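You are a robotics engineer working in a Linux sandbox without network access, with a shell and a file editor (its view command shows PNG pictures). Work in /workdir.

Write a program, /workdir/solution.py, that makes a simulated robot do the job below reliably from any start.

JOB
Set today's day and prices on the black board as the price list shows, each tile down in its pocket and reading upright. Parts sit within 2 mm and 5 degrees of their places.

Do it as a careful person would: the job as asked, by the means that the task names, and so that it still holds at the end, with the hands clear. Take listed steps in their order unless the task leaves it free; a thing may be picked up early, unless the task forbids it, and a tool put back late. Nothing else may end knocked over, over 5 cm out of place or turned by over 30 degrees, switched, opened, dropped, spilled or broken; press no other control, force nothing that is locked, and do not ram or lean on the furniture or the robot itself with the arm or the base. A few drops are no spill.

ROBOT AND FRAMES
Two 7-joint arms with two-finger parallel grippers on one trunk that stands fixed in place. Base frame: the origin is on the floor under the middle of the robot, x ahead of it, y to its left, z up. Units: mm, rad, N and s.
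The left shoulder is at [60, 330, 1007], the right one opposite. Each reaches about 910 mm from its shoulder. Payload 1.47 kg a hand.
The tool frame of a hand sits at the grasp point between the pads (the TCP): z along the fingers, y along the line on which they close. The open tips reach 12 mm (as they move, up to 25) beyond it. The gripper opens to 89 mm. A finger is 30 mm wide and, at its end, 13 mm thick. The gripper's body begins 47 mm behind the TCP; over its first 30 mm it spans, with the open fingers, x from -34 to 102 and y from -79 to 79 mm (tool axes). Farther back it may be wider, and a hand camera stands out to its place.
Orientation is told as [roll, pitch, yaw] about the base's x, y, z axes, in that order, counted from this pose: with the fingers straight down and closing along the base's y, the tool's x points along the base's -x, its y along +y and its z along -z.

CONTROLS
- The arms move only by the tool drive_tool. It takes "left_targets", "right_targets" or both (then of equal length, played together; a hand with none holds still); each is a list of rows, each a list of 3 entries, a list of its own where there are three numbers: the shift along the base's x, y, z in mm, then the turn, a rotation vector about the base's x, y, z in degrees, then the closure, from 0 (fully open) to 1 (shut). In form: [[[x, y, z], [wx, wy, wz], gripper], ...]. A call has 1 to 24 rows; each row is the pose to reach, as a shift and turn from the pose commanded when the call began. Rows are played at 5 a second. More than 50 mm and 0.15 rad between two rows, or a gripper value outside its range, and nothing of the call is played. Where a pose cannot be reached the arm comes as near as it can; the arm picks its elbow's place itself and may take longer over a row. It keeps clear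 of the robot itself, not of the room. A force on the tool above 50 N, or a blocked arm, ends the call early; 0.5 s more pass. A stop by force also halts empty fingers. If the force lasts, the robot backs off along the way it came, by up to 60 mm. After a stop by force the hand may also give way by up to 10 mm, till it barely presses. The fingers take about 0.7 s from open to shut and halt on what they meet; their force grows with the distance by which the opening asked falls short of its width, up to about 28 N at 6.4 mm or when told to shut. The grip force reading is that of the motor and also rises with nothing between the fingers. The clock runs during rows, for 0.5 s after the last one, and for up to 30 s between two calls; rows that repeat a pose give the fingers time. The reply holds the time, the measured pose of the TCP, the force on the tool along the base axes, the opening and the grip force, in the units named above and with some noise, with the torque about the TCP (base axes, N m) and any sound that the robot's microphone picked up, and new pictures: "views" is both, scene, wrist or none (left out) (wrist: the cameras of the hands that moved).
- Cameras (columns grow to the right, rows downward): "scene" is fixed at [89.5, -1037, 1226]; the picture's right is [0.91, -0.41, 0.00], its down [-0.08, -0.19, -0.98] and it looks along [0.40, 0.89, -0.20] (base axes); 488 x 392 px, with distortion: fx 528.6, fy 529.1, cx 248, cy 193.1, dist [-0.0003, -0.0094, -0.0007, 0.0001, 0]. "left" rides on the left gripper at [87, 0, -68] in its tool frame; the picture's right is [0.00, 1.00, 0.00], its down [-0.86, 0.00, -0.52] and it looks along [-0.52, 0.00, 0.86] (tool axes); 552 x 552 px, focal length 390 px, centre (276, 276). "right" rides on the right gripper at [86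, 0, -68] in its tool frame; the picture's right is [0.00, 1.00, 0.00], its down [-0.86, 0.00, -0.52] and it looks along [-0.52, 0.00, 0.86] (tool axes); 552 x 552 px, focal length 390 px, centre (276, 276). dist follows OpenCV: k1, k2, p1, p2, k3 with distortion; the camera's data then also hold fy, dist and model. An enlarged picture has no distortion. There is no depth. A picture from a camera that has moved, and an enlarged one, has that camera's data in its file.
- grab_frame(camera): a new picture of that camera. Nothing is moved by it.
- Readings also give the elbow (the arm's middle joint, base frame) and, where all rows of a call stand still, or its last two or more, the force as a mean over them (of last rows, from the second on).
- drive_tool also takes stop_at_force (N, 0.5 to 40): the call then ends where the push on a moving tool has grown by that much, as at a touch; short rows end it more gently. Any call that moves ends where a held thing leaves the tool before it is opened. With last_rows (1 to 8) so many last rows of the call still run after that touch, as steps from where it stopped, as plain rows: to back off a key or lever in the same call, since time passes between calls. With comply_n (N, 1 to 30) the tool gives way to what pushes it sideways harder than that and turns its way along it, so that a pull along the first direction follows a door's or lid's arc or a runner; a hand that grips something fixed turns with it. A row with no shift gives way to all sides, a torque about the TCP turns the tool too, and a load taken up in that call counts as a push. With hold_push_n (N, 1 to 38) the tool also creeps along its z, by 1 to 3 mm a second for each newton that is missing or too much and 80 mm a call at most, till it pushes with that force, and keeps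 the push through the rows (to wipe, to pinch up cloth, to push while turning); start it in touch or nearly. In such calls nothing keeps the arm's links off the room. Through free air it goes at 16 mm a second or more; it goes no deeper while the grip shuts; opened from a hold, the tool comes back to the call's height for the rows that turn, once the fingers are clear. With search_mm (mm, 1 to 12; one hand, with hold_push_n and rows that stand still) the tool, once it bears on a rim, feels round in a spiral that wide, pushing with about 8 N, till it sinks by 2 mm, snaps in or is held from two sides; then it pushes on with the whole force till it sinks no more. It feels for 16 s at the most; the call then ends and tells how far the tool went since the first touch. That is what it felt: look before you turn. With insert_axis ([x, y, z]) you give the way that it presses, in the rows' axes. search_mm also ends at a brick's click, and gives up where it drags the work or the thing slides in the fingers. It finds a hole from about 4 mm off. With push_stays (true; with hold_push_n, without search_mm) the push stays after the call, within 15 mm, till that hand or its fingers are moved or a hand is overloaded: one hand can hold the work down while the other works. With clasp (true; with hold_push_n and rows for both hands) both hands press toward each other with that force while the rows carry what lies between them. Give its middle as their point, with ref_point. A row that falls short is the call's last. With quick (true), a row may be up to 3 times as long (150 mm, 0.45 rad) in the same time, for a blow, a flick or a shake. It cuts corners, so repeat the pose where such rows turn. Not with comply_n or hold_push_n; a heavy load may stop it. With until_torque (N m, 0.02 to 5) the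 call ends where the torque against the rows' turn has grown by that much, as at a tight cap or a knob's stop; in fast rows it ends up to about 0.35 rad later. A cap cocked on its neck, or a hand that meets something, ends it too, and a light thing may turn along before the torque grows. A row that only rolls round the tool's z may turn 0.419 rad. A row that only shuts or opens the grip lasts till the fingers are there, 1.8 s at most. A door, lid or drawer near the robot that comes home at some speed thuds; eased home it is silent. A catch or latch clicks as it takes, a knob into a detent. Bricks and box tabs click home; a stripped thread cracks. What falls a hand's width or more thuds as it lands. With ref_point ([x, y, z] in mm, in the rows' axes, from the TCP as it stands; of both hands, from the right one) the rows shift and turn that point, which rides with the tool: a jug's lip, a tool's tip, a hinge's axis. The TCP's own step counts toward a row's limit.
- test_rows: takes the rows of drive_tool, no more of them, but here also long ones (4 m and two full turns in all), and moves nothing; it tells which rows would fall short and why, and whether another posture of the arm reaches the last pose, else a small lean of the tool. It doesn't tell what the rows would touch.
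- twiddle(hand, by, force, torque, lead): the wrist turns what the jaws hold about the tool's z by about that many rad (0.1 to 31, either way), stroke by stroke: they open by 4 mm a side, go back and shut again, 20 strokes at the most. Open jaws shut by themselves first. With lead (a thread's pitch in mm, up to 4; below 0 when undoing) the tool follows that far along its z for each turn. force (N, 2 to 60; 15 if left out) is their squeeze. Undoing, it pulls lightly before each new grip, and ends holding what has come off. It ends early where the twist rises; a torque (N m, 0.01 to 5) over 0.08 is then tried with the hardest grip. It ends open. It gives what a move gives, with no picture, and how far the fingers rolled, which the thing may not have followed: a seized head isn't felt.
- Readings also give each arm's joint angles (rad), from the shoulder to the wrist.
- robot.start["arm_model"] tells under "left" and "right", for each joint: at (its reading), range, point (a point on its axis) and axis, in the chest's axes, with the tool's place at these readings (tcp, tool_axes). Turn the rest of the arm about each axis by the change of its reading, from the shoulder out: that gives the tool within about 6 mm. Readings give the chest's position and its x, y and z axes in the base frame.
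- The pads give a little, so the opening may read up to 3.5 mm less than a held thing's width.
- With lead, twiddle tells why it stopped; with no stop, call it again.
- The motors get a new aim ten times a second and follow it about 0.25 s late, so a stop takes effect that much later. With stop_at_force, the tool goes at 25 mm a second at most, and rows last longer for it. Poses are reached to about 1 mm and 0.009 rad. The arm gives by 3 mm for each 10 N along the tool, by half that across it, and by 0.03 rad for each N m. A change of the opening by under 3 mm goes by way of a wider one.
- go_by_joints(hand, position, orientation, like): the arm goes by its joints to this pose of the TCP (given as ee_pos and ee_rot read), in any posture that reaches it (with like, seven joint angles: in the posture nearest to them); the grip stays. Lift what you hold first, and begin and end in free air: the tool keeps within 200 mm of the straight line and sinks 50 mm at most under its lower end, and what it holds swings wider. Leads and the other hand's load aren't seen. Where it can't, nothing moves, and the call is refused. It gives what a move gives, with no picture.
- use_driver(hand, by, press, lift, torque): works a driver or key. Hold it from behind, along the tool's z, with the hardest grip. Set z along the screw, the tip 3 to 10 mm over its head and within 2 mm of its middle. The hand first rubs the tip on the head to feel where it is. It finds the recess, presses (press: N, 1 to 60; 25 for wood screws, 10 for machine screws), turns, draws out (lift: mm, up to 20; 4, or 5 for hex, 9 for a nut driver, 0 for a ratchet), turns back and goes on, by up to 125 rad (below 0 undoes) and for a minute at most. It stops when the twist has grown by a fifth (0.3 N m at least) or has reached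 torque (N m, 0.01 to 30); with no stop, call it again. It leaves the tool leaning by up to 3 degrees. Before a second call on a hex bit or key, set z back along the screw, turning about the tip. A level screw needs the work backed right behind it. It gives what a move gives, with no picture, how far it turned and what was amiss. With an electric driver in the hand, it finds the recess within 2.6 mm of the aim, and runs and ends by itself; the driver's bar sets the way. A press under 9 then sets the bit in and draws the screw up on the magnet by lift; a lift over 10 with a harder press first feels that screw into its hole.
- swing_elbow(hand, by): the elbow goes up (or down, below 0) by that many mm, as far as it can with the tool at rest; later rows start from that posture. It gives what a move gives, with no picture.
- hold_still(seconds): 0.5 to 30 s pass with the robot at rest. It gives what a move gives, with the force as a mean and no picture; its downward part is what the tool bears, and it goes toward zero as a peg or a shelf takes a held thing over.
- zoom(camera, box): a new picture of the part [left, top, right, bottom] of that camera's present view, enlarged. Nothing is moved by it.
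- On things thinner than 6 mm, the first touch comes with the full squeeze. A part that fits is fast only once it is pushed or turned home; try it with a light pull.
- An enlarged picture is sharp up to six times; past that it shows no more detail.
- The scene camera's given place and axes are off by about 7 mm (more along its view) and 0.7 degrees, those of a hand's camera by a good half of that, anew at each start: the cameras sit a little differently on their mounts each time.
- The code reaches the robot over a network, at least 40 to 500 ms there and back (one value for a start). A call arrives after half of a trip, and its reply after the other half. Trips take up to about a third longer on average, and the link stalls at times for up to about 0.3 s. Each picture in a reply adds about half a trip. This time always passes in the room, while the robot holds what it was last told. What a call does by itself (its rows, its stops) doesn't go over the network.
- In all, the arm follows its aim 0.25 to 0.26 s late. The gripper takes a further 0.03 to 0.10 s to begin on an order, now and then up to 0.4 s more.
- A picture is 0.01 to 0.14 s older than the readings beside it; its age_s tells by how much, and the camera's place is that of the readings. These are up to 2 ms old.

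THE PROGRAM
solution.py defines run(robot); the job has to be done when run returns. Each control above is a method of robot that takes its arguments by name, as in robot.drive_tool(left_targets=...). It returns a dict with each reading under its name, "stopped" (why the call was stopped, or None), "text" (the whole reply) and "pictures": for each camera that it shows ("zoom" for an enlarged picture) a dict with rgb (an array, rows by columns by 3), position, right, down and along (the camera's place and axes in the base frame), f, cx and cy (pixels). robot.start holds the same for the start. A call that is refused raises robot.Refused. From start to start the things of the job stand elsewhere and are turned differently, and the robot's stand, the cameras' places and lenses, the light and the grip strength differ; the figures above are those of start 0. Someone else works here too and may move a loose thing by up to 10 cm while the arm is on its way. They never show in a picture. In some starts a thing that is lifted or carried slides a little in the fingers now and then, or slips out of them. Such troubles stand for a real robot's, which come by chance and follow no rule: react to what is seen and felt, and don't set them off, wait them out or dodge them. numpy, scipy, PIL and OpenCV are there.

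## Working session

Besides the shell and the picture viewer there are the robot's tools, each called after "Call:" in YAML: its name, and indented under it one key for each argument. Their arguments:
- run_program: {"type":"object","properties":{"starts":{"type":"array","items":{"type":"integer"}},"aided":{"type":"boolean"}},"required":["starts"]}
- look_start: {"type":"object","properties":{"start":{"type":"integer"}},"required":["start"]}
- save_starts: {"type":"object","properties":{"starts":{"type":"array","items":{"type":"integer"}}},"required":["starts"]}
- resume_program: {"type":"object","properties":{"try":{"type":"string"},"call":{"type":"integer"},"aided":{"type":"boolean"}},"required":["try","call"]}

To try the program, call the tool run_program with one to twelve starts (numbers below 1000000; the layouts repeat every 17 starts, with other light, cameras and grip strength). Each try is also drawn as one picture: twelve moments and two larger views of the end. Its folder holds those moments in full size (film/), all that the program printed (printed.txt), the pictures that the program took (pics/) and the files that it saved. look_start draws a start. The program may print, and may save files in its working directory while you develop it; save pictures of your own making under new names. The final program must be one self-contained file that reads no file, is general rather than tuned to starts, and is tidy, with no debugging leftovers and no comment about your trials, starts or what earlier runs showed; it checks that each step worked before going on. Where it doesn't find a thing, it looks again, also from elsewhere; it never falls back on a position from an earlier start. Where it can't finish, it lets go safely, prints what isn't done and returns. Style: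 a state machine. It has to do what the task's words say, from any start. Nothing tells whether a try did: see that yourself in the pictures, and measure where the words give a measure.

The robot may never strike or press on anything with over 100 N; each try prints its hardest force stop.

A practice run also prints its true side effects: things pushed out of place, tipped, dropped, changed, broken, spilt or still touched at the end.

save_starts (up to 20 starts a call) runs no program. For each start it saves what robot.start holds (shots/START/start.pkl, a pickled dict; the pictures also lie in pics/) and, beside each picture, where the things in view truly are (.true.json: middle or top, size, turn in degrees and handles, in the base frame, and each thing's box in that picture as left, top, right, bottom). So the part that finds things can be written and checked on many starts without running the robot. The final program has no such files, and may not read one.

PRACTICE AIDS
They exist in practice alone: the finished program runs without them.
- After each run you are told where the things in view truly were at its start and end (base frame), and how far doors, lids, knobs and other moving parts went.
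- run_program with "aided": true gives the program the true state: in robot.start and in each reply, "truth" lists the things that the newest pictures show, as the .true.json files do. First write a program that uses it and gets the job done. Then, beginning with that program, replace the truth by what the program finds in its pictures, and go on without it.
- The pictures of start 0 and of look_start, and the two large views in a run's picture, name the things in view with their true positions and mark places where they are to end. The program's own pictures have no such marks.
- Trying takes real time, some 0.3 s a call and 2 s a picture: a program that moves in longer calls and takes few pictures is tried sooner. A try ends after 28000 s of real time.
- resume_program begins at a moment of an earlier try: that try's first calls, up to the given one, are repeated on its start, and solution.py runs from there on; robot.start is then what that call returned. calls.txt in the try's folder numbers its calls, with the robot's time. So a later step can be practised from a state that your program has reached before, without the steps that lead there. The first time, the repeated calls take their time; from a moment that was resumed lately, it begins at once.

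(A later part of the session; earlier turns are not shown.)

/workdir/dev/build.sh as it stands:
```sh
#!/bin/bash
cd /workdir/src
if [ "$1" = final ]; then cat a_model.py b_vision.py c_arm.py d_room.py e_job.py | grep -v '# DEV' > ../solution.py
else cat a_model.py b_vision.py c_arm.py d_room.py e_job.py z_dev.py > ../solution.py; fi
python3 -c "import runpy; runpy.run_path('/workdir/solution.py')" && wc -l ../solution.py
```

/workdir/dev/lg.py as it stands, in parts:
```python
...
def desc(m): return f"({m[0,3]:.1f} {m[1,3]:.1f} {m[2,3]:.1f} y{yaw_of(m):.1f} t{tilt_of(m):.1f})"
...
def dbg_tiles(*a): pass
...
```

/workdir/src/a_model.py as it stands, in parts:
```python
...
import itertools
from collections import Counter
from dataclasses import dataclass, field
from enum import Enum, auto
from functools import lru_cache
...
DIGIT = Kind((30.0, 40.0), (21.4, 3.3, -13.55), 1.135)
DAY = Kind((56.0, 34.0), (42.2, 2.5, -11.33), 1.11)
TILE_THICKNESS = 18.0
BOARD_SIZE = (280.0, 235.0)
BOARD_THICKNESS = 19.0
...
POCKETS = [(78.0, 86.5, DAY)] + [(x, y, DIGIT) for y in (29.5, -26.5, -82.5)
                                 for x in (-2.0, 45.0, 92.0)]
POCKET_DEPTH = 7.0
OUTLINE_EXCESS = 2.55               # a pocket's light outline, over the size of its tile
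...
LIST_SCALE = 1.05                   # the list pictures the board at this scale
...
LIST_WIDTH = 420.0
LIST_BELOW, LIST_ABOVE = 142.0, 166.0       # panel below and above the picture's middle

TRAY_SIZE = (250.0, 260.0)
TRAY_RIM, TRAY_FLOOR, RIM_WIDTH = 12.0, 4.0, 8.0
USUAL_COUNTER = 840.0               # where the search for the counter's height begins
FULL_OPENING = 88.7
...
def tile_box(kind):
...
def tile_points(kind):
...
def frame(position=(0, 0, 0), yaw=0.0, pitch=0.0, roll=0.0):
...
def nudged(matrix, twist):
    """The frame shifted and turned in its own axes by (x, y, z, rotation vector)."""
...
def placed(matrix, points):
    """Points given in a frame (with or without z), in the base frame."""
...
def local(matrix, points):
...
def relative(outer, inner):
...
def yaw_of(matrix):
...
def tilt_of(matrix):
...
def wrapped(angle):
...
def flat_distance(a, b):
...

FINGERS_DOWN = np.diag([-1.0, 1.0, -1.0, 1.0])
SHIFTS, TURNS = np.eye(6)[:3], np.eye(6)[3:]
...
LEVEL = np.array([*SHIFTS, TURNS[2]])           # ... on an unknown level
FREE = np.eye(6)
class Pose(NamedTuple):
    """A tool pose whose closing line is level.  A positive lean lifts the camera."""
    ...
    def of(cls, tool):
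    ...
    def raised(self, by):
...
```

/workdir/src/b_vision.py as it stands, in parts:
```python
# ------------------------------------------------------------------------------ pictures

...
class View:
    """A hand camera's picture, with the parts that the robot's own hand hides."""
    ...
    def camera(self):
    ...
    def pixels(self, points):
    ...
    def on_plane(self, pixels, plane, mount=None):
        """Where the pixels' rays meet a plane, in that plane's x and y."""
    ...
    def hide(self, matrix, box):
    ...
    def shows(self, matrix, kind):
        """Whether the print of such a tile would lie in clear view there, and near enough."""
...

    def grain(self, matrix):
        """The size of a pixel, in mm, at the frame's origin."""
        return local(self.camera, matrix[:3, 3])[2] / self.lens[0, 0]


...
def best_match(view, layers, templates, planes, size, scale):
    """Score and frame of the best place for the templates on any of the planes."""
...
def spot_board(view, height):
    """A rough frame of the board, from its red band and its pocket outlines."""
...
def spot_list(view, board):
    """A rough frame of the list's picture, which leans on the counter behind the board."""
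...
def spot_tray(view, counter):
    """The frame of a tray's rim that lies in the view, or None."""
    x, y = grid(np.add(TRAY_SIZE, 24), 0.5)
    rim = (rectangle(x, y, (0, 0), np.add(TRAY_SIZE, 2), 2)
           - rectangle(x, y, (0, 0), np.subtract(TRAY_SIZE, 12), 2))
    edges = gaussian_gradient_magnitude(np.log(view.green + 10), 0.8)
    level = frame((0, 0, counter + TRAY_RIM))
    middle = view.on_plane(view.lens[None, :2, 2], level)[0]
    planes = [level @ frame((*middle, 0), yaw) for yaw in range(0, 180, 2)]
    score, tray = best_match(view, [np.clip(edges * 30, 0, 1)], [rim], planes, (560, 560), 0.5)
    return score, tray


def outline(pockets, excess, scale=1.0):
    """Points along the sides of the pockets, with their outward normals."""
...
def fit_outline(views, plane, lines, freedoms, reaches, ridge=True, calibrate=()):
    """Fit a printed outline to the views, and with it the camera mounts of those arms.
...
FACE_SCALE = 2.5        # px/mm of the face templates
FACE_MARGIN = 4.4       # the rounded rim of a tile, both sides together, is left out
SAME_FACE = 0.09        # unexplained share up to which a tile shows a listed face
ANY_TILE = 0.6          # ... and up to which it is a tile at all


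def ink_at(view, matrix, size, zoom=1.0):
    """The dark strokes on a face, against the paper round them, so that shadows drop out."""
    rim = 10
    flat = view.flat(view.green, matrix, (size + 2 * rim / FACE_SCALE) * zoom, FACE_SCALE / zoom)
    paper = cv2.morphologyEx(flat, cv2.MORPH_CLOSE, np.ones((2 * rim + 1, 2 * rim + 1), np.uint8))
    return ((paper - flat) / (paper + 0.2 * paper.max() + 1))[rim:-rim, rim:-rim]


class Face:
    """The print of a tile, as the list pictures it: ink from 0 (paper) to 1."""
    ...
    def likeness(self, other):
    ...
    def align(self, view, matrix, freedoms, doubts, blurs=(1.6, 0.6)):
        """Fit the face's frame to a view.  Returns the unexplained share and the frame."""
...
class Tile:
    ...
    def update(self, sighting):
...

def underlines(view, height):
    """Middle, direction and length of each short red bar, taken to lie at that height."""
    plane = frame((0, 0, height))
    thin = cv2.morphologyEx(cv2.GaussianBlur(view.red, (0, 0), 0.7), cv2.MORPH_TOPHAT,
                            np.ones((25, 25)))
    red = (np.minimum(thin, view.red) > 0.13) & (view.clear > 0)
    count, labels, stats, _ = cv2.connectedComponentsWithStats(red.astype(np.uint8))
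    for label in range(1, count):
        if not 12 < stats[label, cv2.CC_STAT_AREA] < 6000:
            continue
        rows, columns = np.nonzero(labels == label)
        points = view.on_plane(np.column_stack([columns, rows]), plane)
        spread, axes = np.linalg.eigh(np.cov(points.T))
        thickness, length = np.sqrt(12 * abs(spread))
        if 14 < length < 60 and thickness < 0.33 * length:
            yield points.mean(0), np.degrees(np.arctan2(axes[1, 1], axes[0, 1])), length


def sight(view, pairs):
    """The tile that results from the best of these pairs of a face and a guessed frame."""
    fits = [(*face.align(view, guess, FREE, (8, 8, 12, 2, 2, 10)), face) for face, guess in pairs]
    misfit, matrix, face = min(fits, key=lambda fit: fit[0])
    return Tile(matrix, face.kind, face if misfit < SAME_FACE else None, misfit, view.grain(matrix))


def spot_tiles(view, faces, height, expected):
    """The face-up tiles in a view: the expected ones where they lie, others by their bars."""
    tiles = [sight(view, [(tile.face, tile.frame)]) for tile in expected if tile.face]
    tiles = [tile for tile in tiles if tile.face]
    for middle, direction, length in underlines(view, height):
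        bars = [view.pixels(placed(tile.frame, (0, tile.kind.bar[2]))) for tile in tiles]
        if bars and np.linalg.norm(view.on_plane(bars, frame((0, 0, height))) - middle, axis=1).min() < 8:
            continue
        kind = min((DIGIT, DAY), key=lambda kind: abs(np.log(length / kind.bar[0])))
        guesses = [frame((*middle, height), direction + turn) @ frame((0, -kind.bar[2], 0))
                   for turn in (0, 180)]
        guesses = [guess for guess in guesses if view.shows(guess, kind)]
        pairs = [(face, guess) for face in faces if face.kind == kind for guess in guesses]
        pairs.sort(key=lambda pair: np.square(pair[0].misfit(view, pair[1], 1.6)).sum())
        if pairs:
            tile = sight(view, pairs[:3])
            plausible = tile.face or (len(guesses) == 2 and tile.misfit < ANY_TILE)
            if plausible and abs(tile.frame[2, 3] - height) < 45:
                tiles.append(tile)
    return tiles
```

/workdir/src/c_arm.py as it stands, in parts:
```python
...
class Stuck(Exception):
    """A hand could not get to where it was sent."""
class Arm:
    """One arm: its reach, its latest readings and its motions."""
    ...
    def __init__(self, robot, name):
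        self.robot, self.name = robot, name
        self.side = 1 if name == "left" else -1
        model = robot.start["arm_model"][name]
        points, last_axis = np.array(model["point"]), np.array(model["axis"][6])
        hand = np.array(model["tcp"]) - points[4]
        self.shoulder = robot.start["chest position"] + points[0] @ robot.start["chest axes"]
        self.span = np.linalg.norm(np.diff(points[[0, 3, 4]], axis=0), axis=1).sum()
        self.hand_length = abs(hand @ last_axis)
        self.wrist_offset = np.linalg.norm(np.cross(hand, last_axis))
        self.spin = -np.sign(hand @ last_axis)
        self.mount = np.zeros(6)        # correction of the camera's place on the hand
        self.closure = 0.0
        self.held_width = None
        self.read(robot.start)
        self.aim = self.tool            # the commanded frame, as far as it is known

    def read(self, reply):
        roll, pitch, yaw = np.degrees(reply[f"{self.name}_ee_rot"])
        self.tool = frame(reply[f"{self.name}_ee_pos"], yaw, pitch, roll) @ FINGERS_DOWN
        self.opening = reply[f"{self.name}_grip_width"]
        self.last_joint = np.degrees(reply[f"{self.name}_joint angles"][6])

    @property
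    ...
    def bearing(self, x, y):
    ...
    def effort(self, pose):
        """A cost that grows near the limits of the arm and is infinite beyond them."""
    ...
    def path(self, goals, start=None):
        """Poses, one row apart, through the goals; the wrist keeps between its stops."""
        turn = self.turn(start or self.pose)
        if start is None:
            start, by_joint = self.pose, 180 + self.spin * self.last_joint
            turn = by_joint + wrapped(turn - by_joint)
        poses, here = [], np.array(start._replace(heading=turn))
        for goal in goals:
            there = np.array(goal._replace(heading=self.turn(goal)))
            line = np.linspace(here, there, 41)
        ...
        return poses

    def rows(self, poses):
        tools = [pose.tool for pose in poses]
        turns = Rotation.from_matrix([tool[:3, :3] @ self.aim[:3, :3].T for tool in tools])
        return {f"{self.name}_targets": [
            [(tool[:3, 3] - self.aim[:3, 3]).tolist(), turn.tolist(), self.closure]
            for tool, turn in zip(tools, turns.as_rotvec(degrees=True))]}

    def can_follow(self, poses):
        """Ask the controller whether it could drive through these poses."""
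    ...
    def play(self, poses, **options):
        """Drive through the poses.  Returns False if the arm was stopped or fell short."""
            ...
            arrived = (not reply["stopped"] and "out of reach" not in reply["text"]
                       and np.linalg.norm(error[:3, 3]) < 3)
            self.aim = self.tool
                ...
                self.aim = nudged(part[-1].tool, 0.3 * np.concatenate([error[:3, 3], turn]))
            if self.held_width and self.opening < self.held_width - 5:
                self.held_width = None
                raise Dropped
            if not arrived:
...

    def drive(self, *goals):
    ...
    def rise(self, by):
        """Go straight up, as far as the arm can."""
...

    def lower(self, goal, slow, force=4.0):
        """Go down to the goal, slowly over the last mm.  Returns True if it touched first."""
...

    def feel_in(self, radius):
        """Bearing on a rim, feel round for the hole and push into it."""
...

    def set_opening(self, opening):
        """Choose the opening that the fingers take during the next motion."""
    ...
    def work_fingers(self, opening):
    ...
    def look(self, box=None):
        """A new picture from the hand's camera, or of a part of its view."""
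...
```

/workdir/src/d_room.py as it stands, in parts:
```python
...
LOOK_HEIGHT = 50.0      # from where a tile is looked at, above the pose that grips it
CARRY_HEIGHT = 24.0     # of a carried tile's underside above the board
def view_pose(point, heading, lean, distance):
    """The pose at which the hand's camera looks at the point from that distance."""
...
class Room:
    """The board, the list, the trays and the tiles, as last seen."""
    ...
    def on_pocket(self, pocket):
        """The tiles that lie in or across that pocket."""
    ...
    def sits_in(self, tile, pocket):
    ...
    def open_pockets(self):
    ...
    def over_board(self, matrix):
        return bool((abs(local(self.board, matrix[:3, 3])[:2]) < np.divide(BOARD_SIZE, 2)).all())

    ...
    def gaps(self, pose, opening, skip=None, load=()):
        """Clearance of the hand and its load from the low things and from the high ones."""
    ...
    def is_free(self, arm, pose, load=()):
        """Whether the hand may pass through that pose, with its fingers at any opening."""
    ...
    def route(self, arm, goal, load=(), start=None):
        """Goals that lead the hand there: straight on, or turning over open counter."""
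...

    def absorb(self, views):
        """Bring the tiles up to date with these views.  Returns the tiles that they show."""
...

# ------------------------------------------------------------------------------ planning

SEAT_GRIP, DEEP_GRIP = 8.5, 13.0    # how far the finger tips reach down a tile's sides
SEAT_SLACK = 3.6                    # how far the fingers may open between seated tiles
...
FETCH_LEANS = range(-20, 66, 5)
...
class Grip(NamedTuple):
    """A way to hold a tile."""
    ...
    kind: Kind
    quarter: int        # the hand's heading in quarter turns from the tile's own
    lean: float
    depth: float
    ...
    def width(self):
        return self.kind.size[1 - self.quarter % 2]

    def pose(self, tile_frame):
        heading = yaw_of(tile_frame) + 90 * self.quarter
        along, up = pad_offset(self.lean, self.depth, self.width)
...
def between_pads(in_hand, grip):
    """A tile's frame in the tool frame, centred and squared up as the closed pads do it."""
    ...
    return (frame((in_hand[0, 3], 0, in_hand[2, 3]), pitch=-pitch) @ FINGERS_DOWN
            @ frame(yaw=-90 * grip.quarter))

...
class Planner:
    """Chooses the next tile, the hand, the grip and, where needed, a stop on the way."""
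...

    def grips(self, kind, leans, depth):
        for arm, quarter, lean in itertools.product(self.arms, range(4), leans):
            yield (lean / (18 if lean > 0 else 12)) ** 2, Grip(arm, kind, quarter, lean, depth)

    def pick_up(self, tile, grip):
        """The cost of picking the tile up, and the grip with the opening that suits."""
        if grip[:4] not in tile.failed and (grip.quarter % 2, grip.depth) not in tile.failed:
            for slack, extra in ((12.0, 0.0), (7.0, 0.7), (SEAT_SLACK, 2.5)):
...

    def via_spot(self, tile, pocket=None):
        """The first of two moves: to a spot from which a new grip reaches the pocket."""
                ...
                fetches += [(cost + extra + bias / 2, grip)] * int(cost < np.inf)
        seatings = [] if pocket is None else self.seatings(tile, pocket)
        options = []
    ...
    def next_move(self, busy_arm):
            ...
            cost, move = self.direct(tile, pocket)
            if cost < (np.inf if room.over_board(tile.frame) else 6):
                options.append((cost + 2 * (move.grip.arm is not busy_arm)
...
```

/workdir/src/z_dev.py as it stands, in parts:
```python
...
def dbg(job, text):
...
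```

```bash
cd /workdir/src; python3 - <<'EOF'
s=open('b_vision.py').read()
def rep(a,b,n=1):
    global s
    assert s.count(a)>=1,a
    s=s.replace(a,b)
rep('''    """The dark strokes on a face, against the paper round them, so that shadows drop out."""
    rim = 10
    flat = view.flat(view.green, matrix, (size + 2 * rim / FACE_SCALE) * zoom, FACE_SCALE / zoom)
    paper = cv2.morphologyEx(flat, cv2.MORPH_CLOSE, np.ones((2 * rim + 1, 2 * rim + 1), np.uint8))
    return ((paper - flat) / (paper + 0.2 * paper.max() + 1))[rim:-rim, rim:-rim]
''','''    """The dark strokes on a face, with shadow and glare evened out."""
    rim = 10
    flat = view.flat(view.green, matrix, (size + 2 * rim / FACE_SCALE) * zoom, FACE_SCALE / zoom)
    paper = cv2.morphologyEx(flat, cv2.MORPH_CLOSE, np.ones((2 * rim + 1, 2 * rim + 1), np.uint8))
    ink = ((paper - flat) / (paper + 0.1 * paper.max() + 1))[rim:-rim, rim:-rim]
    contrast = cv2.blur(cv2.dilate(ink, np.ones((25, 25), np.uint8)), (13, 13))
    return ink / (np.maximum(contrast, 0.3 * contrast.max()) + 1e-3)
''')
rep('''SAME_FACE = 0.09        # unexplained share up to which a tile shows a listed face
ANY_TILE = 0.6          # ... and up to which it is a tile at all
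''','''SAME_FACE = 0.08        # unexplained share up to which a tile is taken to show a listed face
STILL_THERE = 0.3       # ... up to which a known tile is taken to be where it was
ANY_TILE = 0.6          # ... up to which a thing with a red bar is taken for a tile
''')
i=s.index('def sight(view')
s=s[:i]+'''def sight(view, pairs):
    """The tile that results from the best of these pairs of a face and a guessed frame."""
    fits = [(*face.align(view, guess, FREE, (8, 8, 12, 2, 2, 10)), face) for face, guess in pairs]
    misfit, matrix, face = min(fits, key=lambda fit: fit[0])
    return Tile(matrix, face.kind, face if misfit < SAME_FACE else None, misfit, view.grain(matrix))


def spot_tiles(view, faces, height, expected):
    """The face-up tiles in a view: the expected ones where they lie, others by their bars."""
    tiles = []
    for tile in expected:
        if tile.face:
            new = sight(view, [(tile.face, tile.frame)])
            if new.face or (new.misfit < STILL_THERE and view.confuses(new.frame, tile.frame)):
                tiles.append(new if new.face else tile)
    level = frame((0, 0, height))
    for middle, direction, length in underlines(view, level):
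        bars = [view.pixels(placed(tile.frame, (0, tile.kind.bar[2]))) for tile in tiles]
        if bars and np.linalg.norm(view.on_plane(bars, level) - middle, axis=1).min() < 8:
            continue
        kind = min((DIGIT, DAY), key=lambda kind: abs(np.log(length / kind.bar[0])))
        guesses = [level @ frame((*middle, 0), direction + turn) @ frame((0, -kind.bar[2], 0))
                   for turn in (0, 180)]
        guesses = [guess for guess in guesses if view.shows(guess, kind)]
        pairs = [(face, guess) for face in faces if face.kind == kind for guess in guesses]
        if not pairs:
            continue
        pairs.sort(key=lambda pair: np.square(pair[0].misfit(view, pair[1], 1.6)).sum())
        tile = sight(view, pairs[:3])
        if tile.face is None:
            face = pairs[0][0]
            tile.frame = max(guesses, key=lambda guess: ink_at(view, guess, face.size)[face.lettered].sum())
        if abs(tile.frame[2, 3] - height) < 45 and (tile.face or len(guesses) == 2 and tile.misfit < ANY_TILE):
            tiles.append(tile)
    return tiles
'''
rep('''def underlines(view, height):
    """Middle, direction and length of each short red bar, taken to lie at that height."""
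    plane = frame((0, 0, height))
''','''def underlines(view, plane):
    """Middle, direction and length of each short red bar, taken to lie in that plane."""
''')
rep('''    def grain(self, matrix):''','''    def confuses(self, a, b):
        """Whether two frames look the same in this view."""
        apart = np.linalg.norm(self.pixels(a[:3, 3]) - self.pixels(b[:3, 3])) * self.grain(a)
        return apart < 2.5 and abs(wrapped(yaw_of(a) - yaw_of(b))) < 4

    def grain(self, matrix):''')
rep('''    """The frame of a tray's rim that lies in the view, or None."""''','''    """Score and frame of the best match for a tray's rim in the view."""''')
rep('''    score, tray = best_match(view, [np.clip(edges * 30, 0, 1)], [rim], planes, (560, 560), 0.5)
    return score, tray
''','''    return best_match(view, [np.clip(edges * 30, 0, 1)], [rim], planes, (560, 560), 0.5)
''')
open('b_vision.py','w').write(s)

s=open('c_arm.py').read()
rep('''        self.spin = -np.sign(hand @ last_axis)
''','''        self.spin = -np.sign(hand @ last_axis)
        self.swing = model["axis"][0][2]
''')
rep('''        roll, pitch, yaw = np.degrees(reply[f"{self.name}_ee_rot"])
        self.tool = frame(reply[f"{self.name}_ee_pos"], yaw, pitch, roll) @ FINGERS_DOWN
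        self.opening = reply[f"{self.name}_grip_width"]
        self.last_joint = np.degrees(reply[f"{self.name}_joint angles"][6])
''','''        self.position, self.orientation, self.opening, self.joints = (
            reply[f"{self.name}_{key}"] for key in ("ee_pos", "ee_rot", "grip_width", "joint angles"))
        roll, pitch, yaw = np.degrees(self.orientation)
        self.tool = frame(self.position, yaw, pitch, roll) @ FINGERS_DOWN
''')
rep('180 + self.spin * self.last_joint','180 + self.spin * np.degrees(self.joints[6])')
rep('''        tools = [pose.tool for pose in poses]
        turns = Rotation.from_matrix([tool[:3, :3] @ self.aim[:3, :3].T for tool in tools])
        return {f"{self.name}_targets": [
            [(tool[:3, 3] - self.aim[:3, 3]).tolist(), turn.tolist(), self.closure]
            for tool, turn in zip(tools, turns.as_rotvec(degrees=True))]}
''','''        rows, last = [], np.zeros(3)
        for tool in (pose.tool for pose in poses):
            turn = Rotation.from_matrix(tool[:3, :3] @ self.aim[:3, :3].T).as_rotvec(degrees=True)
            long_way = turn * (1 - 360 / max(np.linalg.norm(turn), 1e-6))
            last = min(turn, long_way, key=lambda vector: np.linalg.norm(vector - last))
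            rows.append([(tool[:3, 3] - self.aim[:3, 3]).tolist(), last.tolist(), self.closure])
        return {f"{self.name}_targets": rows}
''')
rep("and np.linalg.norm(error[:3, 3]) < 3)","and np.linalg.norm(error[:3, 3]) < 5)")
rep('''            if self.held_width and self.opening < self.held_width - 5:
                self.held_width = None
''','''            if self.holding and self.opening < DIGIT.size[0] - 6:
                self.holding = False
''')
rep('''        self.held_width = None
        self.read(robot.start)''','''        self.holding = False
        self.read(robot.start)''')
rep('''        self.held_width = None
        self.set_opening''','''        self.holding = False
        self.set_opening''')
i=s.index('    def lower(self'); j=s.index('    def feel_in')
s=s[:i]+'''    def lower(self, goal, slow):
        """Go over the goal and down, slowly over the last mm.  Returns True if it touched first."""
        height = max(self.pose.z - goal.z, 1.0)
        slow = min(slow, height)
        heights = [*np.linspace(height, slow, 2 + int((height - slow) / 12))[1:],
                   *np.linspace(slow, 0, 2 + min(int(slow / 1.1), 12))[1:]]
        poses = self.path([goal.raised(height)]) + [goal.raised(up) for up in heights]
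        return not self.play(poses, stop_at_force=4)

    def untwist(self):
        """Take the posture with the elbow straight above the arm, at the same pose."""
        first = self.swing * np.radians(self.bearing(*self.position[:2]))
        like = [float(first), 0.0, 0.0, self.joints[3], 0.0, *self.joints[5:]]
        with suppress(self.robot.Refused):
            self.read(self.robot.go_by_joints(hand=self.name, position=list(self.position),
                                              orientation=list(self.orientation), like=like))
            self.aim = self.tool

'''+s[j:]
open('c_arm.py','w').write(s.rstrip()+'\n\n\n')

s=open('a_model.py').read()
rep('from collections import Counter\n','from collections import Counter\nfrom contextlib import suppress\n')
rep('TRAY_RIM, TRAY_FLOOR, RIM_WIDTH = 12.0, 4.0, 8.0','TRAY_RIM, TRAY_FLOOR, RIM_WIDTH = 12.0, 4.0, 7.0')
open('a_model.py','w').write(s)

s=open('d_room.py').read()
i=s.index('    def absorb(self'); j=s.index('# ------------------------------------------------------------------------------ planning')
s=s[:i]+'''    def supports(self, matrix, kind):
        """The heights at which the face of a tile that lies flat there can be."""
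        if self.over_board(matrix):
            corners = placed(matrix, tile_points(kind))
            sunk = any((abs(local(self.seat(index), corners)[:, :2])
                        < np.divide(pocket[2].size, 2) + 3).all()
                       for index, pocket in enumerate(POCKETS))
            heights = [BOARD_THICKNESS] + [BOARD_THICKNESS - POCKET_DEPTH] * sunk
        else:
            heights = [TRAY_FLOOR * any(within(tray, TRAY_SIZE, matrix) for tray in self.trays)]
        return self.counter + TILE_THICKNESS + np.array(heights)

    def grounded(self, view, tile):
        """A sighted tile's frame, moved along the line of sight onto what it lies on.

        A tile that lies askew, or on something unknown, keeps the frame as it was seen."""
        eye, seen = view.camera[:3, 3], tile.frame[:3, 3]
        heights = self.counter + TILE_THICKNESS + np.array(
            [0, TRAY_FLOOR, BOARD_THICKNESS - POCKET_DEPTH, BOARD_THICKNESS])
        doubt = 1.5 + 6 * tile.grain if tile.face else np.inf
        for height in sorted(heights, key=lambda height: abs(height - seen[2])):
            flat = frame(eye + (seen - eye) * (height - eye[2]) / (seen[2] - eye[2]), yaw_of(tile.frame))
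            if (abs(height - seen[2]) < doubt and tilt_of(tile.frame) < 5.5
                    and np.isclose(height, self.supports(flat, tile.kind)).any()):
                return flat
        return tile.frame

    def absorb_tray(self, view):
        score, tray = spot_tray(view, self.counter)
        dbg(self, f"tray {score:.2f} {desc(tray)}")  # DEV
        if score > 0.36 and flat_distance(tray, self.board) > 240:
            self.trays = [known for known in self.trays if flat_distance(known, tray) > 240] + [tray]

    def absorb(self, view):
        """Bring the tiles up to date with a view.  Returns the tiles that it shows."""
        view.hide(self.sheet, LIST_BOX)
        expected = [tile for tile in self.tiles if view.shows(tile.frame, tile.kind)]
        shown = []
        for new in spot_tiles(view, dict.fromkeys(self.wanted), self.counter + 22, expected):
            if new in expected:
                shown.append(new)
                continue
            new.frame = self.grounded(view, new)
            known = min(self.tiles, key=lambda tile: flat_distance(tile.frame, new.frame), default=None)
            if known is None or flat_distance(known.frame, new.frame) > 20:
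                self.tiles.append(new)
                shown.append(new)
            elif new.face or not known.face:
                if (new.grain < 1.2 * known.grain or new.face is not known.face
                        or not view.confuses(known.frame, new.frame)):
                    known.update(new)
                shown.append(known)
        for tile in expected + shown:
            tile.missed = 0 if tile in shown else tile.missed + 1
        self.tiles = [tile for tile in self.tiles if tile.missed < 3]
        return shown


'''+s[j:]
rep('''        return bool((abs(local(self.board, matrix[:3, 3])[:2]) < np.divide(BOARD_SIZE, 2)).all())''','''        return within(self.board, BOARD_SIZE, matrix)''')
rep('''    quarter: int        # the hand's heading in quarter turns from the tile's own
''','''    angle: int          # the hand's heading from the tile's own; square at multiples of 90
''')
rep('''        return self.kind.size[1 - self.quarter % 2]
''','''        angle = np.radians(self.angle)
        return round(float(np.abs([np.sin(angle), np.cos(angle)]) @ self.kind.size))
''')
rep("yaw_of(tile_frame) + 90 * self.quarter","yaw_of(tile_frame) + self.angle")
rep("frame(yaw=-90 * grip.quarter)","frame(yaw=-grip.angle)")
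rep('''    def grips(self, kind, leans, depth):
        for arm, quarter, lean in itertools.product(self.arms, range(4), leans):
            yield (lean / (18 if lean > 0 else 12)) ** 2, Grip(arm, kind, quarter, lean, depth)
''','''    def grips(self, kind, leans, depth, skews=(0,)):
        for arm, side, skew, lean in itertools.product(self.arms, range(0, 360, 90), skews, leans):
            yield (lean / (18 if lean > 0 else 12)) ** 2, Grip(arm, kind, side + skew, lean, depth)
''')
rep("(grip.quarter % 2, grip.depth) not in tile.failed","(grip.angle % 180, grip.depth) not in tile.failed")
i=s.index('    def via_spot'); j=s.index('        seatings = [] if pocket')
s=s[:i]+'''    def fetches(self, tile):
        """The grips with which the tile can be taken; skew ones only where no square one fits."""
        for skews in ((0,), (-10, 10), (-20, 20), (-32, 32, 45)):
            found = []
            for depth, extra in ((DEEP_GRIP, 0.0), (SEAT_GRIP, 1.0), (SHALLOW_GRIP, 6.0)):
                for bias, grip in self.grips(tile.kind, FETCH_LEANS, depth, skews):
                    cost, grip = self.pick_up(tile, grip)
                    found += [(cost + extra + bias / 2, grip)] * int(cost < np.inf)
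            if found:
                break
        return found

    def via_spot(self, tile, pocket=None):
        """The first of two moves: to a spot from which a new grip reaches the pocket."""
        fetches = self.fetches(tile)
'''+s[j:]
rep('''SEAT_GRIP, DEEP_GRIP = 8.5, 13.0    # how far the finger tips reach down a tile's sides''','''SHALLOW_GRIP, SEAT_GRIP, DEEP_GRIP = 5.0, 8.5, 13.0     # the tips' reach down a tile's sides''')
rep('''            if cost < (np.inf if room.over_board(tile.frame) else 6):''','''            if cost < (np.inf if room.over_board(tile.frame) else 6) and tilt_of(tile.frame) < 1:''')
open('d_room.py','w').write(s.rstrip()+'\n\n\n')
s=open('a_model.py').read()
rep('''TRAY_SIZE =''','''LIST_BOX = ((-LIST_WIDTH / 2, LIST_WIDTH / 2), (22 - LIST_BELOW, LIST_ABOVE), (-1, 0))

TRAY_SIZE =''')
rep("picture's middle\n\nLIST_BOX","picture's middle\nLIST_BOX")
rep('''FINGERS_DOWN = np.diag''','''def within(outer, size, inner):
    """Whether a frame's origin lies over a rectangle of that size round another's."""
    return bool((abs(local(outer, inner[:3, 3])[:2]) < np.divide(size, 2)).all())


FINGERS_DOWN = np.diag''')
open('a_model.py','w').write(s)
EOF
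cat > e_job.py <<'EOF'
# ----------------------------------------------------------------------- the state machine

class State(Enum):
    FIND_BOARD = auto()
    READ_LIST = auto()
    CALIBRATE = auto()
    SURVEY = auto()
    PLAN = auto()
    APPROACH = auto()
    INSPECT = auto()
    GRASP = auto()
    CARRY = auto()
    INSERT = auto()
    SET_DOWN = auto()
    RELEASE = auto()
    RECOVER = auto()
    VERIFY = auto()
    FINISH = auto()
    DONE = auto()


class Job:
    """Each state is a method that does one step, checks it and returns the next state."""

    LIMITS = {State.PLAN: 90, State.SURVEY: 6, State.RECOVER: 25, State.VERIFY: 6,
              State.CARRY: 90, State.FIND_BOARD: 6, State.READ_LIST: 3, State.CALIBRATE: 3}

    def __init__(self, robot):
        self.robot = robot
        self.arms = [Arm(robot, name) for name in ("left", "right")]
        self.room = Room()
        self.planner = Planner(self.room, self.arms)
        self.visits = Counter()
        self.arm = None         # the arm at work; the other one is parked
        self.list_view = None
        self.move = None
        self.in_hand = None     # the carried tile's frame in the tool frame
        self.attempts = 0       # at the pocket, with the present grip
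        self.verified = False

    def run(self):
        state = State.FIND_BOARD
        while state is not State.DONE:
            self.visits[state] += 1
            if self.visits[state] > self.LIMITS.get(state, np.inf):
                print(f"Giving up: {state.name} was tried too often.")
                state = State.FINISH
            dbg(self, state.name)  # DEV
            try:
                state = getattr(self, state.name.lower())()
            except Dropped:
                print("The tile slipped out of the fingers.")
                state = State.RECOVER
            except (Stuck, self.robot.Refused) as trouble:
                print(f"{state.name}: {trouble}")
                if self.move:
                    self.move.tile.failed.add(self.move.grip[:4])
                    state = State.RECOVER

    # ---- moving and looking

    @property
    def load(self):
        """Points on the carried tile, in the tool frame."""
        return placed(self.in_hand, tile_points(self.move.tile.kind)) if self.arm.holding else ()

    def travel(self, goal):
        goals = self.room.route(self.arm, goal, self.load)
        if goals is None:
            raise Stuck(f"no clear way for the {self.arm.name} hand to {np.round(goal)}")
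        self.arm.drive(*goals)

    def park(self, arm):
        x, y, z = arm.shoulder + (350, arm.side * 170, 70)
        goal = Pose(x, y, z, np.clip(arm.turn(arm.pose), 30, 330) + arm.bearing(x, y))
        arm.play(arm.path(self.room.route(arm, goal) or [goal]))

    def use(self, arm):
        """Make that arm the one at work, and undo any winding-up of its shoulder joints."""
        if arm is not self.arm:
            self.park(next(other for other in self.arms if other is not arm))
            self.arm = arm
        twist = abs(arm.joints[2])
        if twist > 0.55 and self.room.sheet is not None:
            low, high = self.room.gaps(arm.pose, FULL_OPENING)
            dbg(self, f"untwist {arm.joints} low {low:.0f} high {high:.0f}")  # DEV
            if twist > 1.1 or high < 45:
                self.park(arm)
            elif low < 55:
                arm.rise(55 - low)
            arm.untwist()
            dbg(self, f"     to {arm.joints}")  # DEV

    def nearest_arm(self, point):
        return min(self.arms, key=lambda arm: np.linalg.norm(point - arm.shoulder))

    def look_at(self, point, turn, distance, leans):
        """A view of the point from that side, with the first lean that the arm can take."""
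        arm = self.arm
        self.use(arm)
        for away, lean in itertools.product((distance, 1.3 * distance), leans):
            pose = view_pose(point, turn + arm.bearing(*point[:2]), lean, away)
            if arm.effort(pose) < 3 and self.room.is_free(arm, pose.raised(-15)):
                goals = self.room.route(arm, pose)
                if goals:
                    arm.set_opening(FULL_OPENING)
                    arm.play(arm.path([*goals, pose]))
                    return [arm.look()]
        return []

    def turns(self, turns):
        """The wrist turns in the order that suits the working arm's present one."""
        return sorted(turns, reverse=bool(self.arm.turn(self.arm.pose) > 180))

    def look_around(self, point, distance):
        """Views of a place from several sides, one after the other."""
        self.use(self.nearest_arm(point))
        for turn in self.turns((40, 130, 200, 310)):
            yield from self.look_at(point, turn, distance, (15, 30, 0, 45, -15, 60, -30))

    # ---- getting to know the place

    def board_views(self):
        if self.visits[State.FIND_BOARD] == 1:
            yield from (View(self.robot.start["pictures"][arm.name], arm) for arm in self.arms)
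        for y in (60, -120, 240, -300, 420):
            self.use(self.nearest_arm((0, y, 0)))
            heading = self.arm.bearing(420, y) + self.arm.side * 25
            self.travel(Pose(420, y, self.arm.shoulder[2] + 150, heading))
            yield self.arm.look()

    def find_board(self):
        lines = outline(POCKETS, OUTLINE_EXCESS)
        for view in self.board_views():
            for higher in (0, -30, 30):
                rough = spot_board(view, USUAL_COUNTER + BOARD_THICKNESS + higher)
                board, share, count = fit_outline([view], rough, lines, LEVEL, (8, 5, 2.5))
                if share > 0.75 and count > 110:
                    self.room.board = board
                    return State.READ_LIST
        print("The board was not found.")
        return State.FINISH

    def read_list(self):
        room = self.room
        lines = outline(POCKETS, 0.8, LIST_SCALE)
        point = room.board[:3, 3] + (190, -60, 75)
        for aside, lean in ((0, -45), (0, -52), (70, -38), (-70, -45), (170, -45), (-170, -38)):
            self.use(self.nearest_arm(point))
            turn = np.clip(-self.arm.bearing(*(point[:2] - (250, 0))) % 360, 30, 330)
            for view in self.look_at(point + (0, aside, 0), turn, 350, (lean,)):
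                sheet, share, count = fit_outline([view], spot_list(view, room.board), lines, FREE,
                                                  (8, 5, 2.5), ridge=False)
                dbg(self, f"list {desc(sheet)} {share:.2f} {count}")  # DEV
                if share < 0.75 or count < 130:
                    continue
                point = placed(sheet, lines[0].mean(0))
                corners = view.pixels(placed(sheet, lines[0]))
                low, high = corners.min(0), corners.max(0)
                half = (high - low).max() / 2 + 14
                middle = np.clip((low + high) / 2, half, view.clear.shape[0] - half)
                close = self.arm.look([*(middle - half), *(middle + half)])
                sheet, share, _ = fit_outline([close], sheet, lines, FREE, (2.5, 1.5), ridge=False)
                cells = [(sheet @ frame((LIST_SCALE * x, LIST_SCALE * y, 0)), kind)
                         for x, y, kind in POCKETS]
                if share > 0.85 and all(close.shows(*cell) for cell in cells):
                    room.sheet, room.wanted, self.list_view = sheet, [], close
                    for face in (Face(close, *cell) for cell in cells):
                        room.wanted.append(next((known for known in room.wanted
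                                                 if known.likeness(face) > 0.96), face))
                    dbg(self, f"wanted {[room.wanted.index(face) for face in room.wanted]}")  # DEV
                    return State.CALIBRATE
        print("The price list could not be read.")
        return State.FINISH

    def calibrate(self):
        """Find how the cameras really sit on the hands, from views of the board all round."""
        room, views = self.room, []
        pockets = placed(room.board, (45, -5))
        for arm in sorted(self.arms, key=lambda arm: arm is not self.arm):
            self.use(arm)
            for turn in self.turns((30, 105, 180, 255, 330)):
                leans = {30: (-20, -30, -10, -40), 180: (40, 50, 30, 60)}.get(
                    turn, (0, 10, -10, 20, -20, 30, -30, 45))
                views += self.look_at(pockets, turn, 200, leans)
        lines = outline(POCKETS, OUTLINE_EXCESS)
        sheet_from_camera = relative(self.list_view.camera, room.sheet)
        board, share, _ = fit_outline(views, room.board, lines, LEVEL, (14, 8, 4, 2, 1.5),
                                      calibrate=self.arms)
        dbg(self, f"calibrated on {len(views)} share {share:.2f} {desc(board)} {[arm.mount.round(2).tolist() for arm in self.arms]}")  # DEV
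        if share < 0.7 or {view.arm for view in views} != set(self.arms):
            for arm in self.arms:
                arm.mount = np.zeros(6)
            return State.FIND_BOARD
        room.board, room.sheet = board, self.list_view.camera @ sheet_from_camera
        return State.SURVEY

    def survey(self):
        """Look over the counter; each later survey looks closer, and from new sides."""
        room, again = self.room, self.visits[State.SURVEY] - 1
        stations = [(20, 330, 30, 380), (130, 350, 180, 330), (-30, 340, 200, 370)]
        if again:
            turn = (70 * again) % 300 + 30
            stations = [(ahead, aside, 180 if ahead > 0 else turn, 300)
                        for ahead, way in ((-70, 1), (150, -1)) for aside in (40, 260, 480)[::way]]
        for arm in sorted(self.arms, key=lambda arm: arm is not self.arm):
            self.use(arm)
            views = []
            for ahead, aside, turn, distance in stations:
                point = room.board[:3, 3] + (ahead, arm.side * aside, 0)
                leans = (30, 45, 55, 15, 0) if 90 < turn < 270 else (0, -15, -30, 15)
                views += self.look_at(point, turn, distance, leans)
            for view in views:
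                room.absorb_tray(view)
            for view in views:
                room.absorb(view)
        dbg_tiles(self)  # DEV
        return State.PLAN

    # ---- moving a tile

    def carry_pose(self, pose, tile_frame):
        """The pose, raised so that the tile which it holds there is at carrying height."""
        underside = tile_frame[2, 3] - TILE_THICKNESS
        return pose.raised(max(self.room.board[2, 3] + CARRY_HEIGHT - underside, 12))

    def plan(self):
        self.move = None
        if not self.room.open_pockets():
            return State.VERIFY
        while move := self.planner.next_move(self.arm):
            tile, grip = move.tile, move.grip
            self.use(grip.arm)
            pick, put = grip.pose(tile.frame), grip.pose(move.goal)
            lifted = self.carry_pose(pick, tile.frame)
            there = self.room.route(grip.arm, pick.raised(LOOK_HEIGHT))
            load = placed(relative(pick.tool, tile.frame), tile_points(tile.kind))
            across = self.room.route(grip.arm, self.carry_pose(put, move.goal), load, lifted)
            dbg(self, f"try {grip.arm.name} a{grip.angle} lean {grip.lean} depth {grip.depth} slack {grip.slack} tile {tile.face and self.room.wanted.index(tile.face)} {desc(tile.frame)} -> pocket {move.pocket} {desc(move.goal)} routes {there and len(there)} {across and len(across)}")  # DEV
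            if there and across and grip.arm.can_follow(
                    grip.arm.path([*there, pick, lifted, *across, put])):
                self.move = move
                return State.APPROACH
            tile.failed.add(grip[:4])
        return State.SURVEY

    def hover_over_tile(self):
        tile, grip = self.move.tile, self.move.grip
        if grip.arm is not self.arm:
            self.use(grip.arm)
        self.arm.set_opening(grip.width + grip.slack)
        self.travel(grip.pose(tile.frame).raised(LOOK_HEIGHT))

    def still_as_planned(self, before, face):
        tile, grip = self.move.tile, self.move.grip
        offset = relative(before, tile.frame)
        return (tile.face is face and np.hypot(*offset[:2, 3]) < 8 and abs(yaw_of(offset)) < 8
                and self.planner.cost(grip, tile.frame, tile) < np.inf)

    def approach(self):
        """Go over the tile and make sure that it is the right one and still lies there."""
        tile = self.move.tile
        before, face = tile.frame, tile.face
        self.hover_over_tile()
        if tile not in self.room.absorb(self.arm.look()):
            return State.INSPECT
        dbg(self, f"close {desc(tile.frame)} misfit {tile.misfit:.3f} was {desc(before)}")  # DEV
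        return State.GRASP if self.still_as_planned(before, face) else State.PLAN

    def inspect(self):
        """The tile was not made out from above: look at its place from other sides."""
        tile = self.move.tile
        before, face = tile.frame, tile.face
        for view in self.look_around(before[:3, 3], 240):
            if tile in self.room.absorb(view):
                if not self.still_as_planned(before, face):
                    return State.PLAN
                self.hover_over_tile()
                return State.GRASP
            if tile not in self.room.tiles:
                break
        self.room.tiles = [other for other in self.room.tiles if other is not tile]
        dbg_tiles(self)  # DEV
        return State.PLAN

    def grasp(self):
        arm, tile, grip = self.arm, self.move.tile, self.move.grip
        pose = grip.pose(tile.frame)
        if arm.lower(pose, grip.depth + 3):
            print("The fingers met something on their way down.")
            dbg(self, f"touch {arm.pose.z - pose.z:.1f} above")  # DEV
            tile.failed.add((grip.angle % 180, grip.depth))
            arm.rise(LOOK_HEIGHT)
            return State.INSPECT
        arm.work_fingers(0)
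        least = grip.width if grip.angle % 90 == 0 else min(tile.kind.size)
        if not least - 3.5 < arm.opening < grip.width + 3.5:
            print(f"The fingers closed to {arm.opening} mm, not on the tile's sides.")
            tile.failed.add(grip[:4])
            arm.work_fingers(max(arm.opening, grip.width) + grip.slack)
            arm.rise(LOOK_HEIGHT)
            return State.INSPECT
        arm.holding, self.attempts = True, 0
        self.in_hand = relative(arm.tool, frame(tile.frame[:3, 3], yaw_of(tile.frame)))
        self.in_hand = between_pads(self.in_hand, grip)
        self.room.tiles.remove(tile)
        arm.drive(self.carry_pose(pose, tile.frame))
        return State.CARRY

    def pose_for(self, goal):
        """The pose that puts the carried tile at the goal."""
        return Pose.of(goal @ np.linalg.inv(self.in_hand))

    def measure_in_hand(self, view):
        """Find how the tile now sits between the pads, if its face can be made out."""
        face, into_tile = self.move.tile.face, self.in_hand[:3, :3]
        if face is None or self.move.grip.angle % 90:
            return
        freedoms = np.array([[*into_tile[0], 0, 0, 0], [*into_tile[2], 0, 0, 0],
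                             [0, 0, 0, *into_tile[1]], [*into_tile[1], 0, 0, 0]])
        best = (STILL_THERE, None)
        for slid in itertools.product((0, -7, 7), (0, 5), (0, -18, 18)):
            guess = view.tool @ nudged(self.in_hand, slid @ freedoms[:3])
            best = min(best, face.align(view, guess, freedoms, (8, 8, 15, 1), (2.5, 1.4, 0.6)),
                       key=lambda fit: fit[0])
            if best[0] < 2 * SAME_FACE:
                break
        if best[1] is not None:
            dbg(self, f"in hand misfit {best[0]:.3f} change {relative(view.tool, best[1])[:3, 3] - self.in_hand[:3, 3]} pitch {tilt_of(relative(self.in_hand, relative(view.tool, best[1]))):.1f}")  # DEV
            self.in_hand = between_pads(relative(view.tool, best[1]), self.move.grip)
        else: dbg(self, "in hand NOT SEEN")  # DEV

    def measure_pocket(self, view):
        """The seat as this view shows it, or None if the board is not where it was."""
        room, pocket = self.room, self.move.pocket
        view.hide(view.tool @ self.in_hand, np.add(tile_box(self.move.tile.kind), (-1.5, 1.5)))
        for tile in room.tiles:
            view.hide(tile.frame, np.add(tile_box(tile.kind), (-1, 1)))
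        empty = [POCKETS[index] for index in room.open_pockets()]
        board, share, count = fit_outline([view], room.board, outline(empty, OUTLINE_EXCESS),
                                          SHIFTS[:2], (3, 1.5))
        dbg(self, f"board share {share:.2f} n {count} shift {relative(room.board, board)[:2, 3]}")  # DEV
        if share > 0.6 and count >= 10:
            return board @ relative(room.board, room.seat(pocket))
        return room.seat(pocket)

    def carry(self):
        """Bring the tile over its goal, then measure both in one picture."""
        arm, move = self.arm, self.move
        self.travel(self.carry_pose(self.pose_for(move.goal), move.goal))
        view = arm.look()
        self.measure_in_hand(view)
        if move.pocket is None:
            return State.SET_DOWN
        self.move = move._replace(goal=self.measure_pocket(view))
        pose = self.pose_for(self.move.goal)
        if arm.effort(pose) == np.inf or min(self.room.gaps(pose, move.grip.width)) < -1:
            print("The tile sits too awkwardly in the fingers for its pocket.")
            return State.RECOVER
        return State.INSERT

    def underside(self):
        """The height of the carried tile's underside above the board."""
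        return (self.arm.tool @ self.in_hand)[2, 3] - TILE_THICKNESS - self.room.board[2, 3]

    def insert(self):
        arm, seat = self.arm, self.move.goal
        pose = self.pose_for(seat)
        self.attempts += 1
        touched = arm.lower(pose.raised(-1.5), POCKET_DEPTH + 4.5)
        dbg(self, f"lowered touched {touched} underside {self.underside():.1f} off {arm.tool[:2, 3] - pose[:2]}")  # DEV
        if touched and -5 < self.underside() < 3:
            arm.feel_in(3)
            dbg(self, f"searched underside {self.underside():.1f} off {arm.tool[:2, 3] - pose[:2]}")  # DEV
        if self.underside() < -5:
            return State.RELEASE
        arm.rise(CARRY_HEIGHT - self.underside())
        return State.CARRY if self.attempts < 3 else State.RECOVER

    def set_down(self):
        touched = self.arm.lower(self.pose_for(self.move.goal).raised(-4), 8)
        dbg(self, f"set down touched {touched} underside {self.underside():.1f}")  # DEV
        return State.RELEASE

    def release(self):
        """Open, withdraw and see how the tile lies."""
        arm, move, tile = self.arm, self.move, self.move.tile
        tile.frame, tile.grain, tile.failed = move.goal, np.inf, set()
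        self.room.tiles.append(tile)
        arm.work_fingers(arm.opening + (10 if move.pocket is None else SEAT_SLACK))
        arm.rise(LOOK_HEIGHT)
        seen = tile in self.room.absorb(arm.look())  # DEV
        dbg(self, f"released seen {seen} {desc(relative(move.goal, tile.frame))} misfit {tile.misfit:.3f}")  # DEV
        return State.PLAN

    def recover(self):
        """After a slip or a blocked move: get clear and see what lies below."""
        arm = self.arm
        if arm.holding:
            spots = [spot for spot in self.planner.spots(self.move.tile)
                     if arm.effort(self.pose_for(spot)) < np.inf]
            spot = min(spots, key=lambda spot: abs(arm.turn(self.pose_for(spot)) - arm.turn(arm.pose)))
            self.move = self.move._replace(goal=spot, pocket=None)
            return State.CARRY
        below = np.array([*arm.tool[:2, 3], self.room.counter + TILE_THICKNESS])
        arm.rise(max(self.room.board[2, 3] + 90 - arm.pose.z, 10))
        for view in itertools.islice(self.look_around(below, 240), 3):
            self.room.absorb(view)
        dbg_tiles(self)  # DEV
        return State.PLAN

    def verify(self):
        """See every tile in its pocket, in new pictures."""
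        room = self.room
        for tile in room.tiles:
            tile.grain = np.inf
        for view in self.look_around(placed(room.board, (45, 0)), 215):
            room.absorb(view)
            dbg(self, "verify " + " | ".join(f"{p} {relative(room.seat(p), t.frame)[:3, 3]} {t.grain:.1f}" for p in range(10) for t in room.on_pocket(p)))  # DEV
            if all(any(tile.grain < 0.8 and room.sits_in(tile, pocket) for tile in room.tiles)
                   for pocket in range(len(POCKETS))):
                self.verified = True
                return State.FINISH
        return State.PLAN

    def finish(self):
        for arm in self.arms:
            self.park(arm)
        if self.verified:
            print("The day and all prices are set.")
        else:
            print("Not done:", self.room.wanted and self.room.open_pockets())
        return State.DONE


def run(robot):
    Job(robot).run()
EOF
cd ..; dev/build.sh
```

```text
1533 ../solution.py
```

Call:
run_program:
  starts: [0]
  aided: true

```text
start 0: the program ran to its end; ended at 493 s after 215 calls; force stops 0; side effects: none; picture: runs/009_start0/film.png
truly, at the start (base frame, mm): black price board middle [646.0, 113.0, 849.0], turned -87.0 degrees; tuesday tile middle [643.0, 470.0, 853.0], turned -84.0 degrees; number one tile middle [479.0, 324.0, 849.0], turned 164.0 degrees; number four tile middle [708.0, -162.0, 853.0], turned -160.0 degrees; number five tile middle [482.0, -203.0, 849.0], turned -100.0 degrees; number two tile middle [820.0, 363.0, 849.0], turned 80.0 degrees; number three tile middle [702.0, -292.0, 853.0], turned -82.0 degrees; number seven tile middle [547.0, 414.0, 853.0], turned -119.0 degrees; number two tile middle [880.0, -185.0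, 849.0], turned -9.0 degrees; number five tile middle [652.0, 606.0, 849.0], turned 40.0 degrees; number four tile middle [630.0, -102.0, 853.0], turned -155.0 degrees; friday tile middle [570.0, -197.0, 853.0], turned -79.0 degrees; number six tile middle [640.0, -241.0, 853.0], turned -80.0 degrees; grey parts tray middle [642.0, -195.0, 846.0], turned -90.0 degrees; number eight tile middle [565.0, 351.0, 853.0], turned -6.0 degrees
truly, at the end (base frame, mm): black price board middle [646.0, 113.0, 849.0], turned -87.0 degrees; tuesday tile middle [736.0, 40.0, 861.0], turned -87.0 degrees; number one tile middle [675.0, 117.0, 861.0], turned -87.0 degrees; number four tile middle [568.0, 17.0, 861.0], turned -87.0 degrees; number five tile middle [681.0, 22.0, 861.0], turned -87.0 degrees; number two tile middle [563.0, 111.0, 861.0], turned -88.0 degrees; number three tile middle [621.0, 66.0, 861.0], turned -87.0 degrees; number seven tile middle [624.0, 19.0, 861.0], turned -87.0 degrees; number two tile middle [620.0, 114.0, 861.0], turned -87.0 degrees; number five tile middle [566.0, 64.0, 861.0], turned -87.0 degrees; number four tile middle [678.0, 70.0, 861.0], turned -87.0 degrees; number eight tile middle [565.0, 351.0, 853.0], turned -6.0 degrees; green parts tray middle [642.0, 425.0, 846.0], turned -90.0 degrees; number zero tile middle [717.0, 383.0, 853.0], turned -75.0 degrees; friday tile middle [570.0, -197.0, 853.0], turned -79.0 degrees; number six tile middle [640.0, -241.0, 853.0], turned -80.0 degrees
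t408 cpu54] try left a270 lean 0 depth 8.5 slack 12.0 tile 4 (560.9 211.0 877.4 y-58.1 t0.0) -> pocket 4 (619.1 114.1 870.4 y-87.4 t0.0) routes 1 1
[174 t408 cpu54] APPROACH
[176 t411 cpu54] close (561.3 210.8 877.4 y-58.5 t0.0) misfit 0.009 was (560.9 211.0 877.4 y-58.1 t0.0)
[176 t411 cpu54] GRASP
[179 t419 cpu54] CARRY
[181 t421 cpu54] in hand misfit 0.014 change [ 0.41 -0.54  0.19] pitch 0.4
[181 t421 cpu54] board share 0.50 n 6 shift [-0.2  -0.22]
[181 t421 cpu54] INSERT
[182 t426 cpu54] lowered touched False underside -7.3 off [ 0.21 -0.19]
[182 t426 cpu54] RELEASE
[185 t429 cpu54] released seen True (-0.1 0.2 0.0 y-0.5 t0.0) misfit 0.006
[185 t429 cpu54] PLAN
[185 t429 cpu57] try left a90 lean 55 depth 8.5 slack 12.0 tile 4 (823.7 361.3 850.9 y79.7 t2.5) -> pocket None (561.2 209.6 877.4 y-42.4 t0.0) routes 2 1
[186 t429 cpu57] APPROACH
[188 t437 cpu57] close (819.5 363.3 858.4 y79.7 t0.0) misfit 0.012 was (823.7 361.3 850.9 y79.7 t2.5)
[188 t437 cpu57] GRASP
[191 t445 cpu57] CARRY
[193 t450 cpu58] in hand misfit 0.017 change [0.42 0.23 0.14] pitch 1.3
[193 t450 cpu58] SET_DOWN
[194 t453 cpu58] set down touched True underside 1.0
[194 t453 cpu58] RELEASE
[197 t456 cpu58] released seen True (-0.1 0.2 0.0 y-0.4 t0.0) misfit 0.005
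[197 t456 cpu58] PLAN
[197 t456 cpu58] untwist [-0.747, 1.258, 1.388, 1.203, -0.271, 1.81, -1.798] low 86 high 102
[199 t464 cpu58]      to [0.035, -0.333, -0.407, 2.033, -0.129, 1.419, -1.969]
[199 t464 cpu58] try left a90 lean 0 depth 8.5 slack 12.0 tile 4 (561.3 209.8 877.4 y-42.8 t0.0) -> pocket 7 (563.2 111.5 870.4 y-87.4 t0.0) routes 1 1
[200 t464 cpu58] APPROACH
[202 t467 cpu58] close (561.3 210.0 877.4 y-42.9 t0.0) misfit 0.008 was (561.3 209.8 877.4 y-42.8 t0.0)
[202 t467 cpu58] GRASP
[205 t475 cpu58] CARRY
[207 t478 cpu59] in hand misfit 0.063 change [-0.04  0.06 -0.05] pitch 0.5
[207 t478 cpu59] board share 1.00 n 7 shift [0.6 0.1]
[207 t478 cpu59] INSERT
[208 t482 cpu59] lowered touched False underside -6.9 off [ 0.64 -0.54]
[208 t482 cpu59] RELEASE
[211 t485 cpu59] released seen True (0.2 -0.1 0.0 y-1.4 t0.0) misfit 0.006
[211 t485 cpu59] PLAN
[211 t485 cpu59] VERIFY
[213 t488 cpu60] verify 0 [-0.19 -0.21  0.  ] 0.6 | 1 [-0.17 -0.37  0.  ] 0.6 | 2 [-0.15  0.58  0.  ] 0.6 | 3 [0.9  0.75 0.  ] 0.5 | 4 [-0.11  0.28  0.  ] 0.5 | 5 [ 0.9  -0.45  0.  ] 0.5 | 6 [ 0.81 -0.43  0.  ] 0.5 | 7 [0.14 0.06 0.  ] 0.4 | 8 [-0.33  0.68  0.  ] 0.4 | 9 [-0.12  0.14  0.  ] 0.4
[213 t488 cpu60] FINISH
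The day and all prices are set.
```

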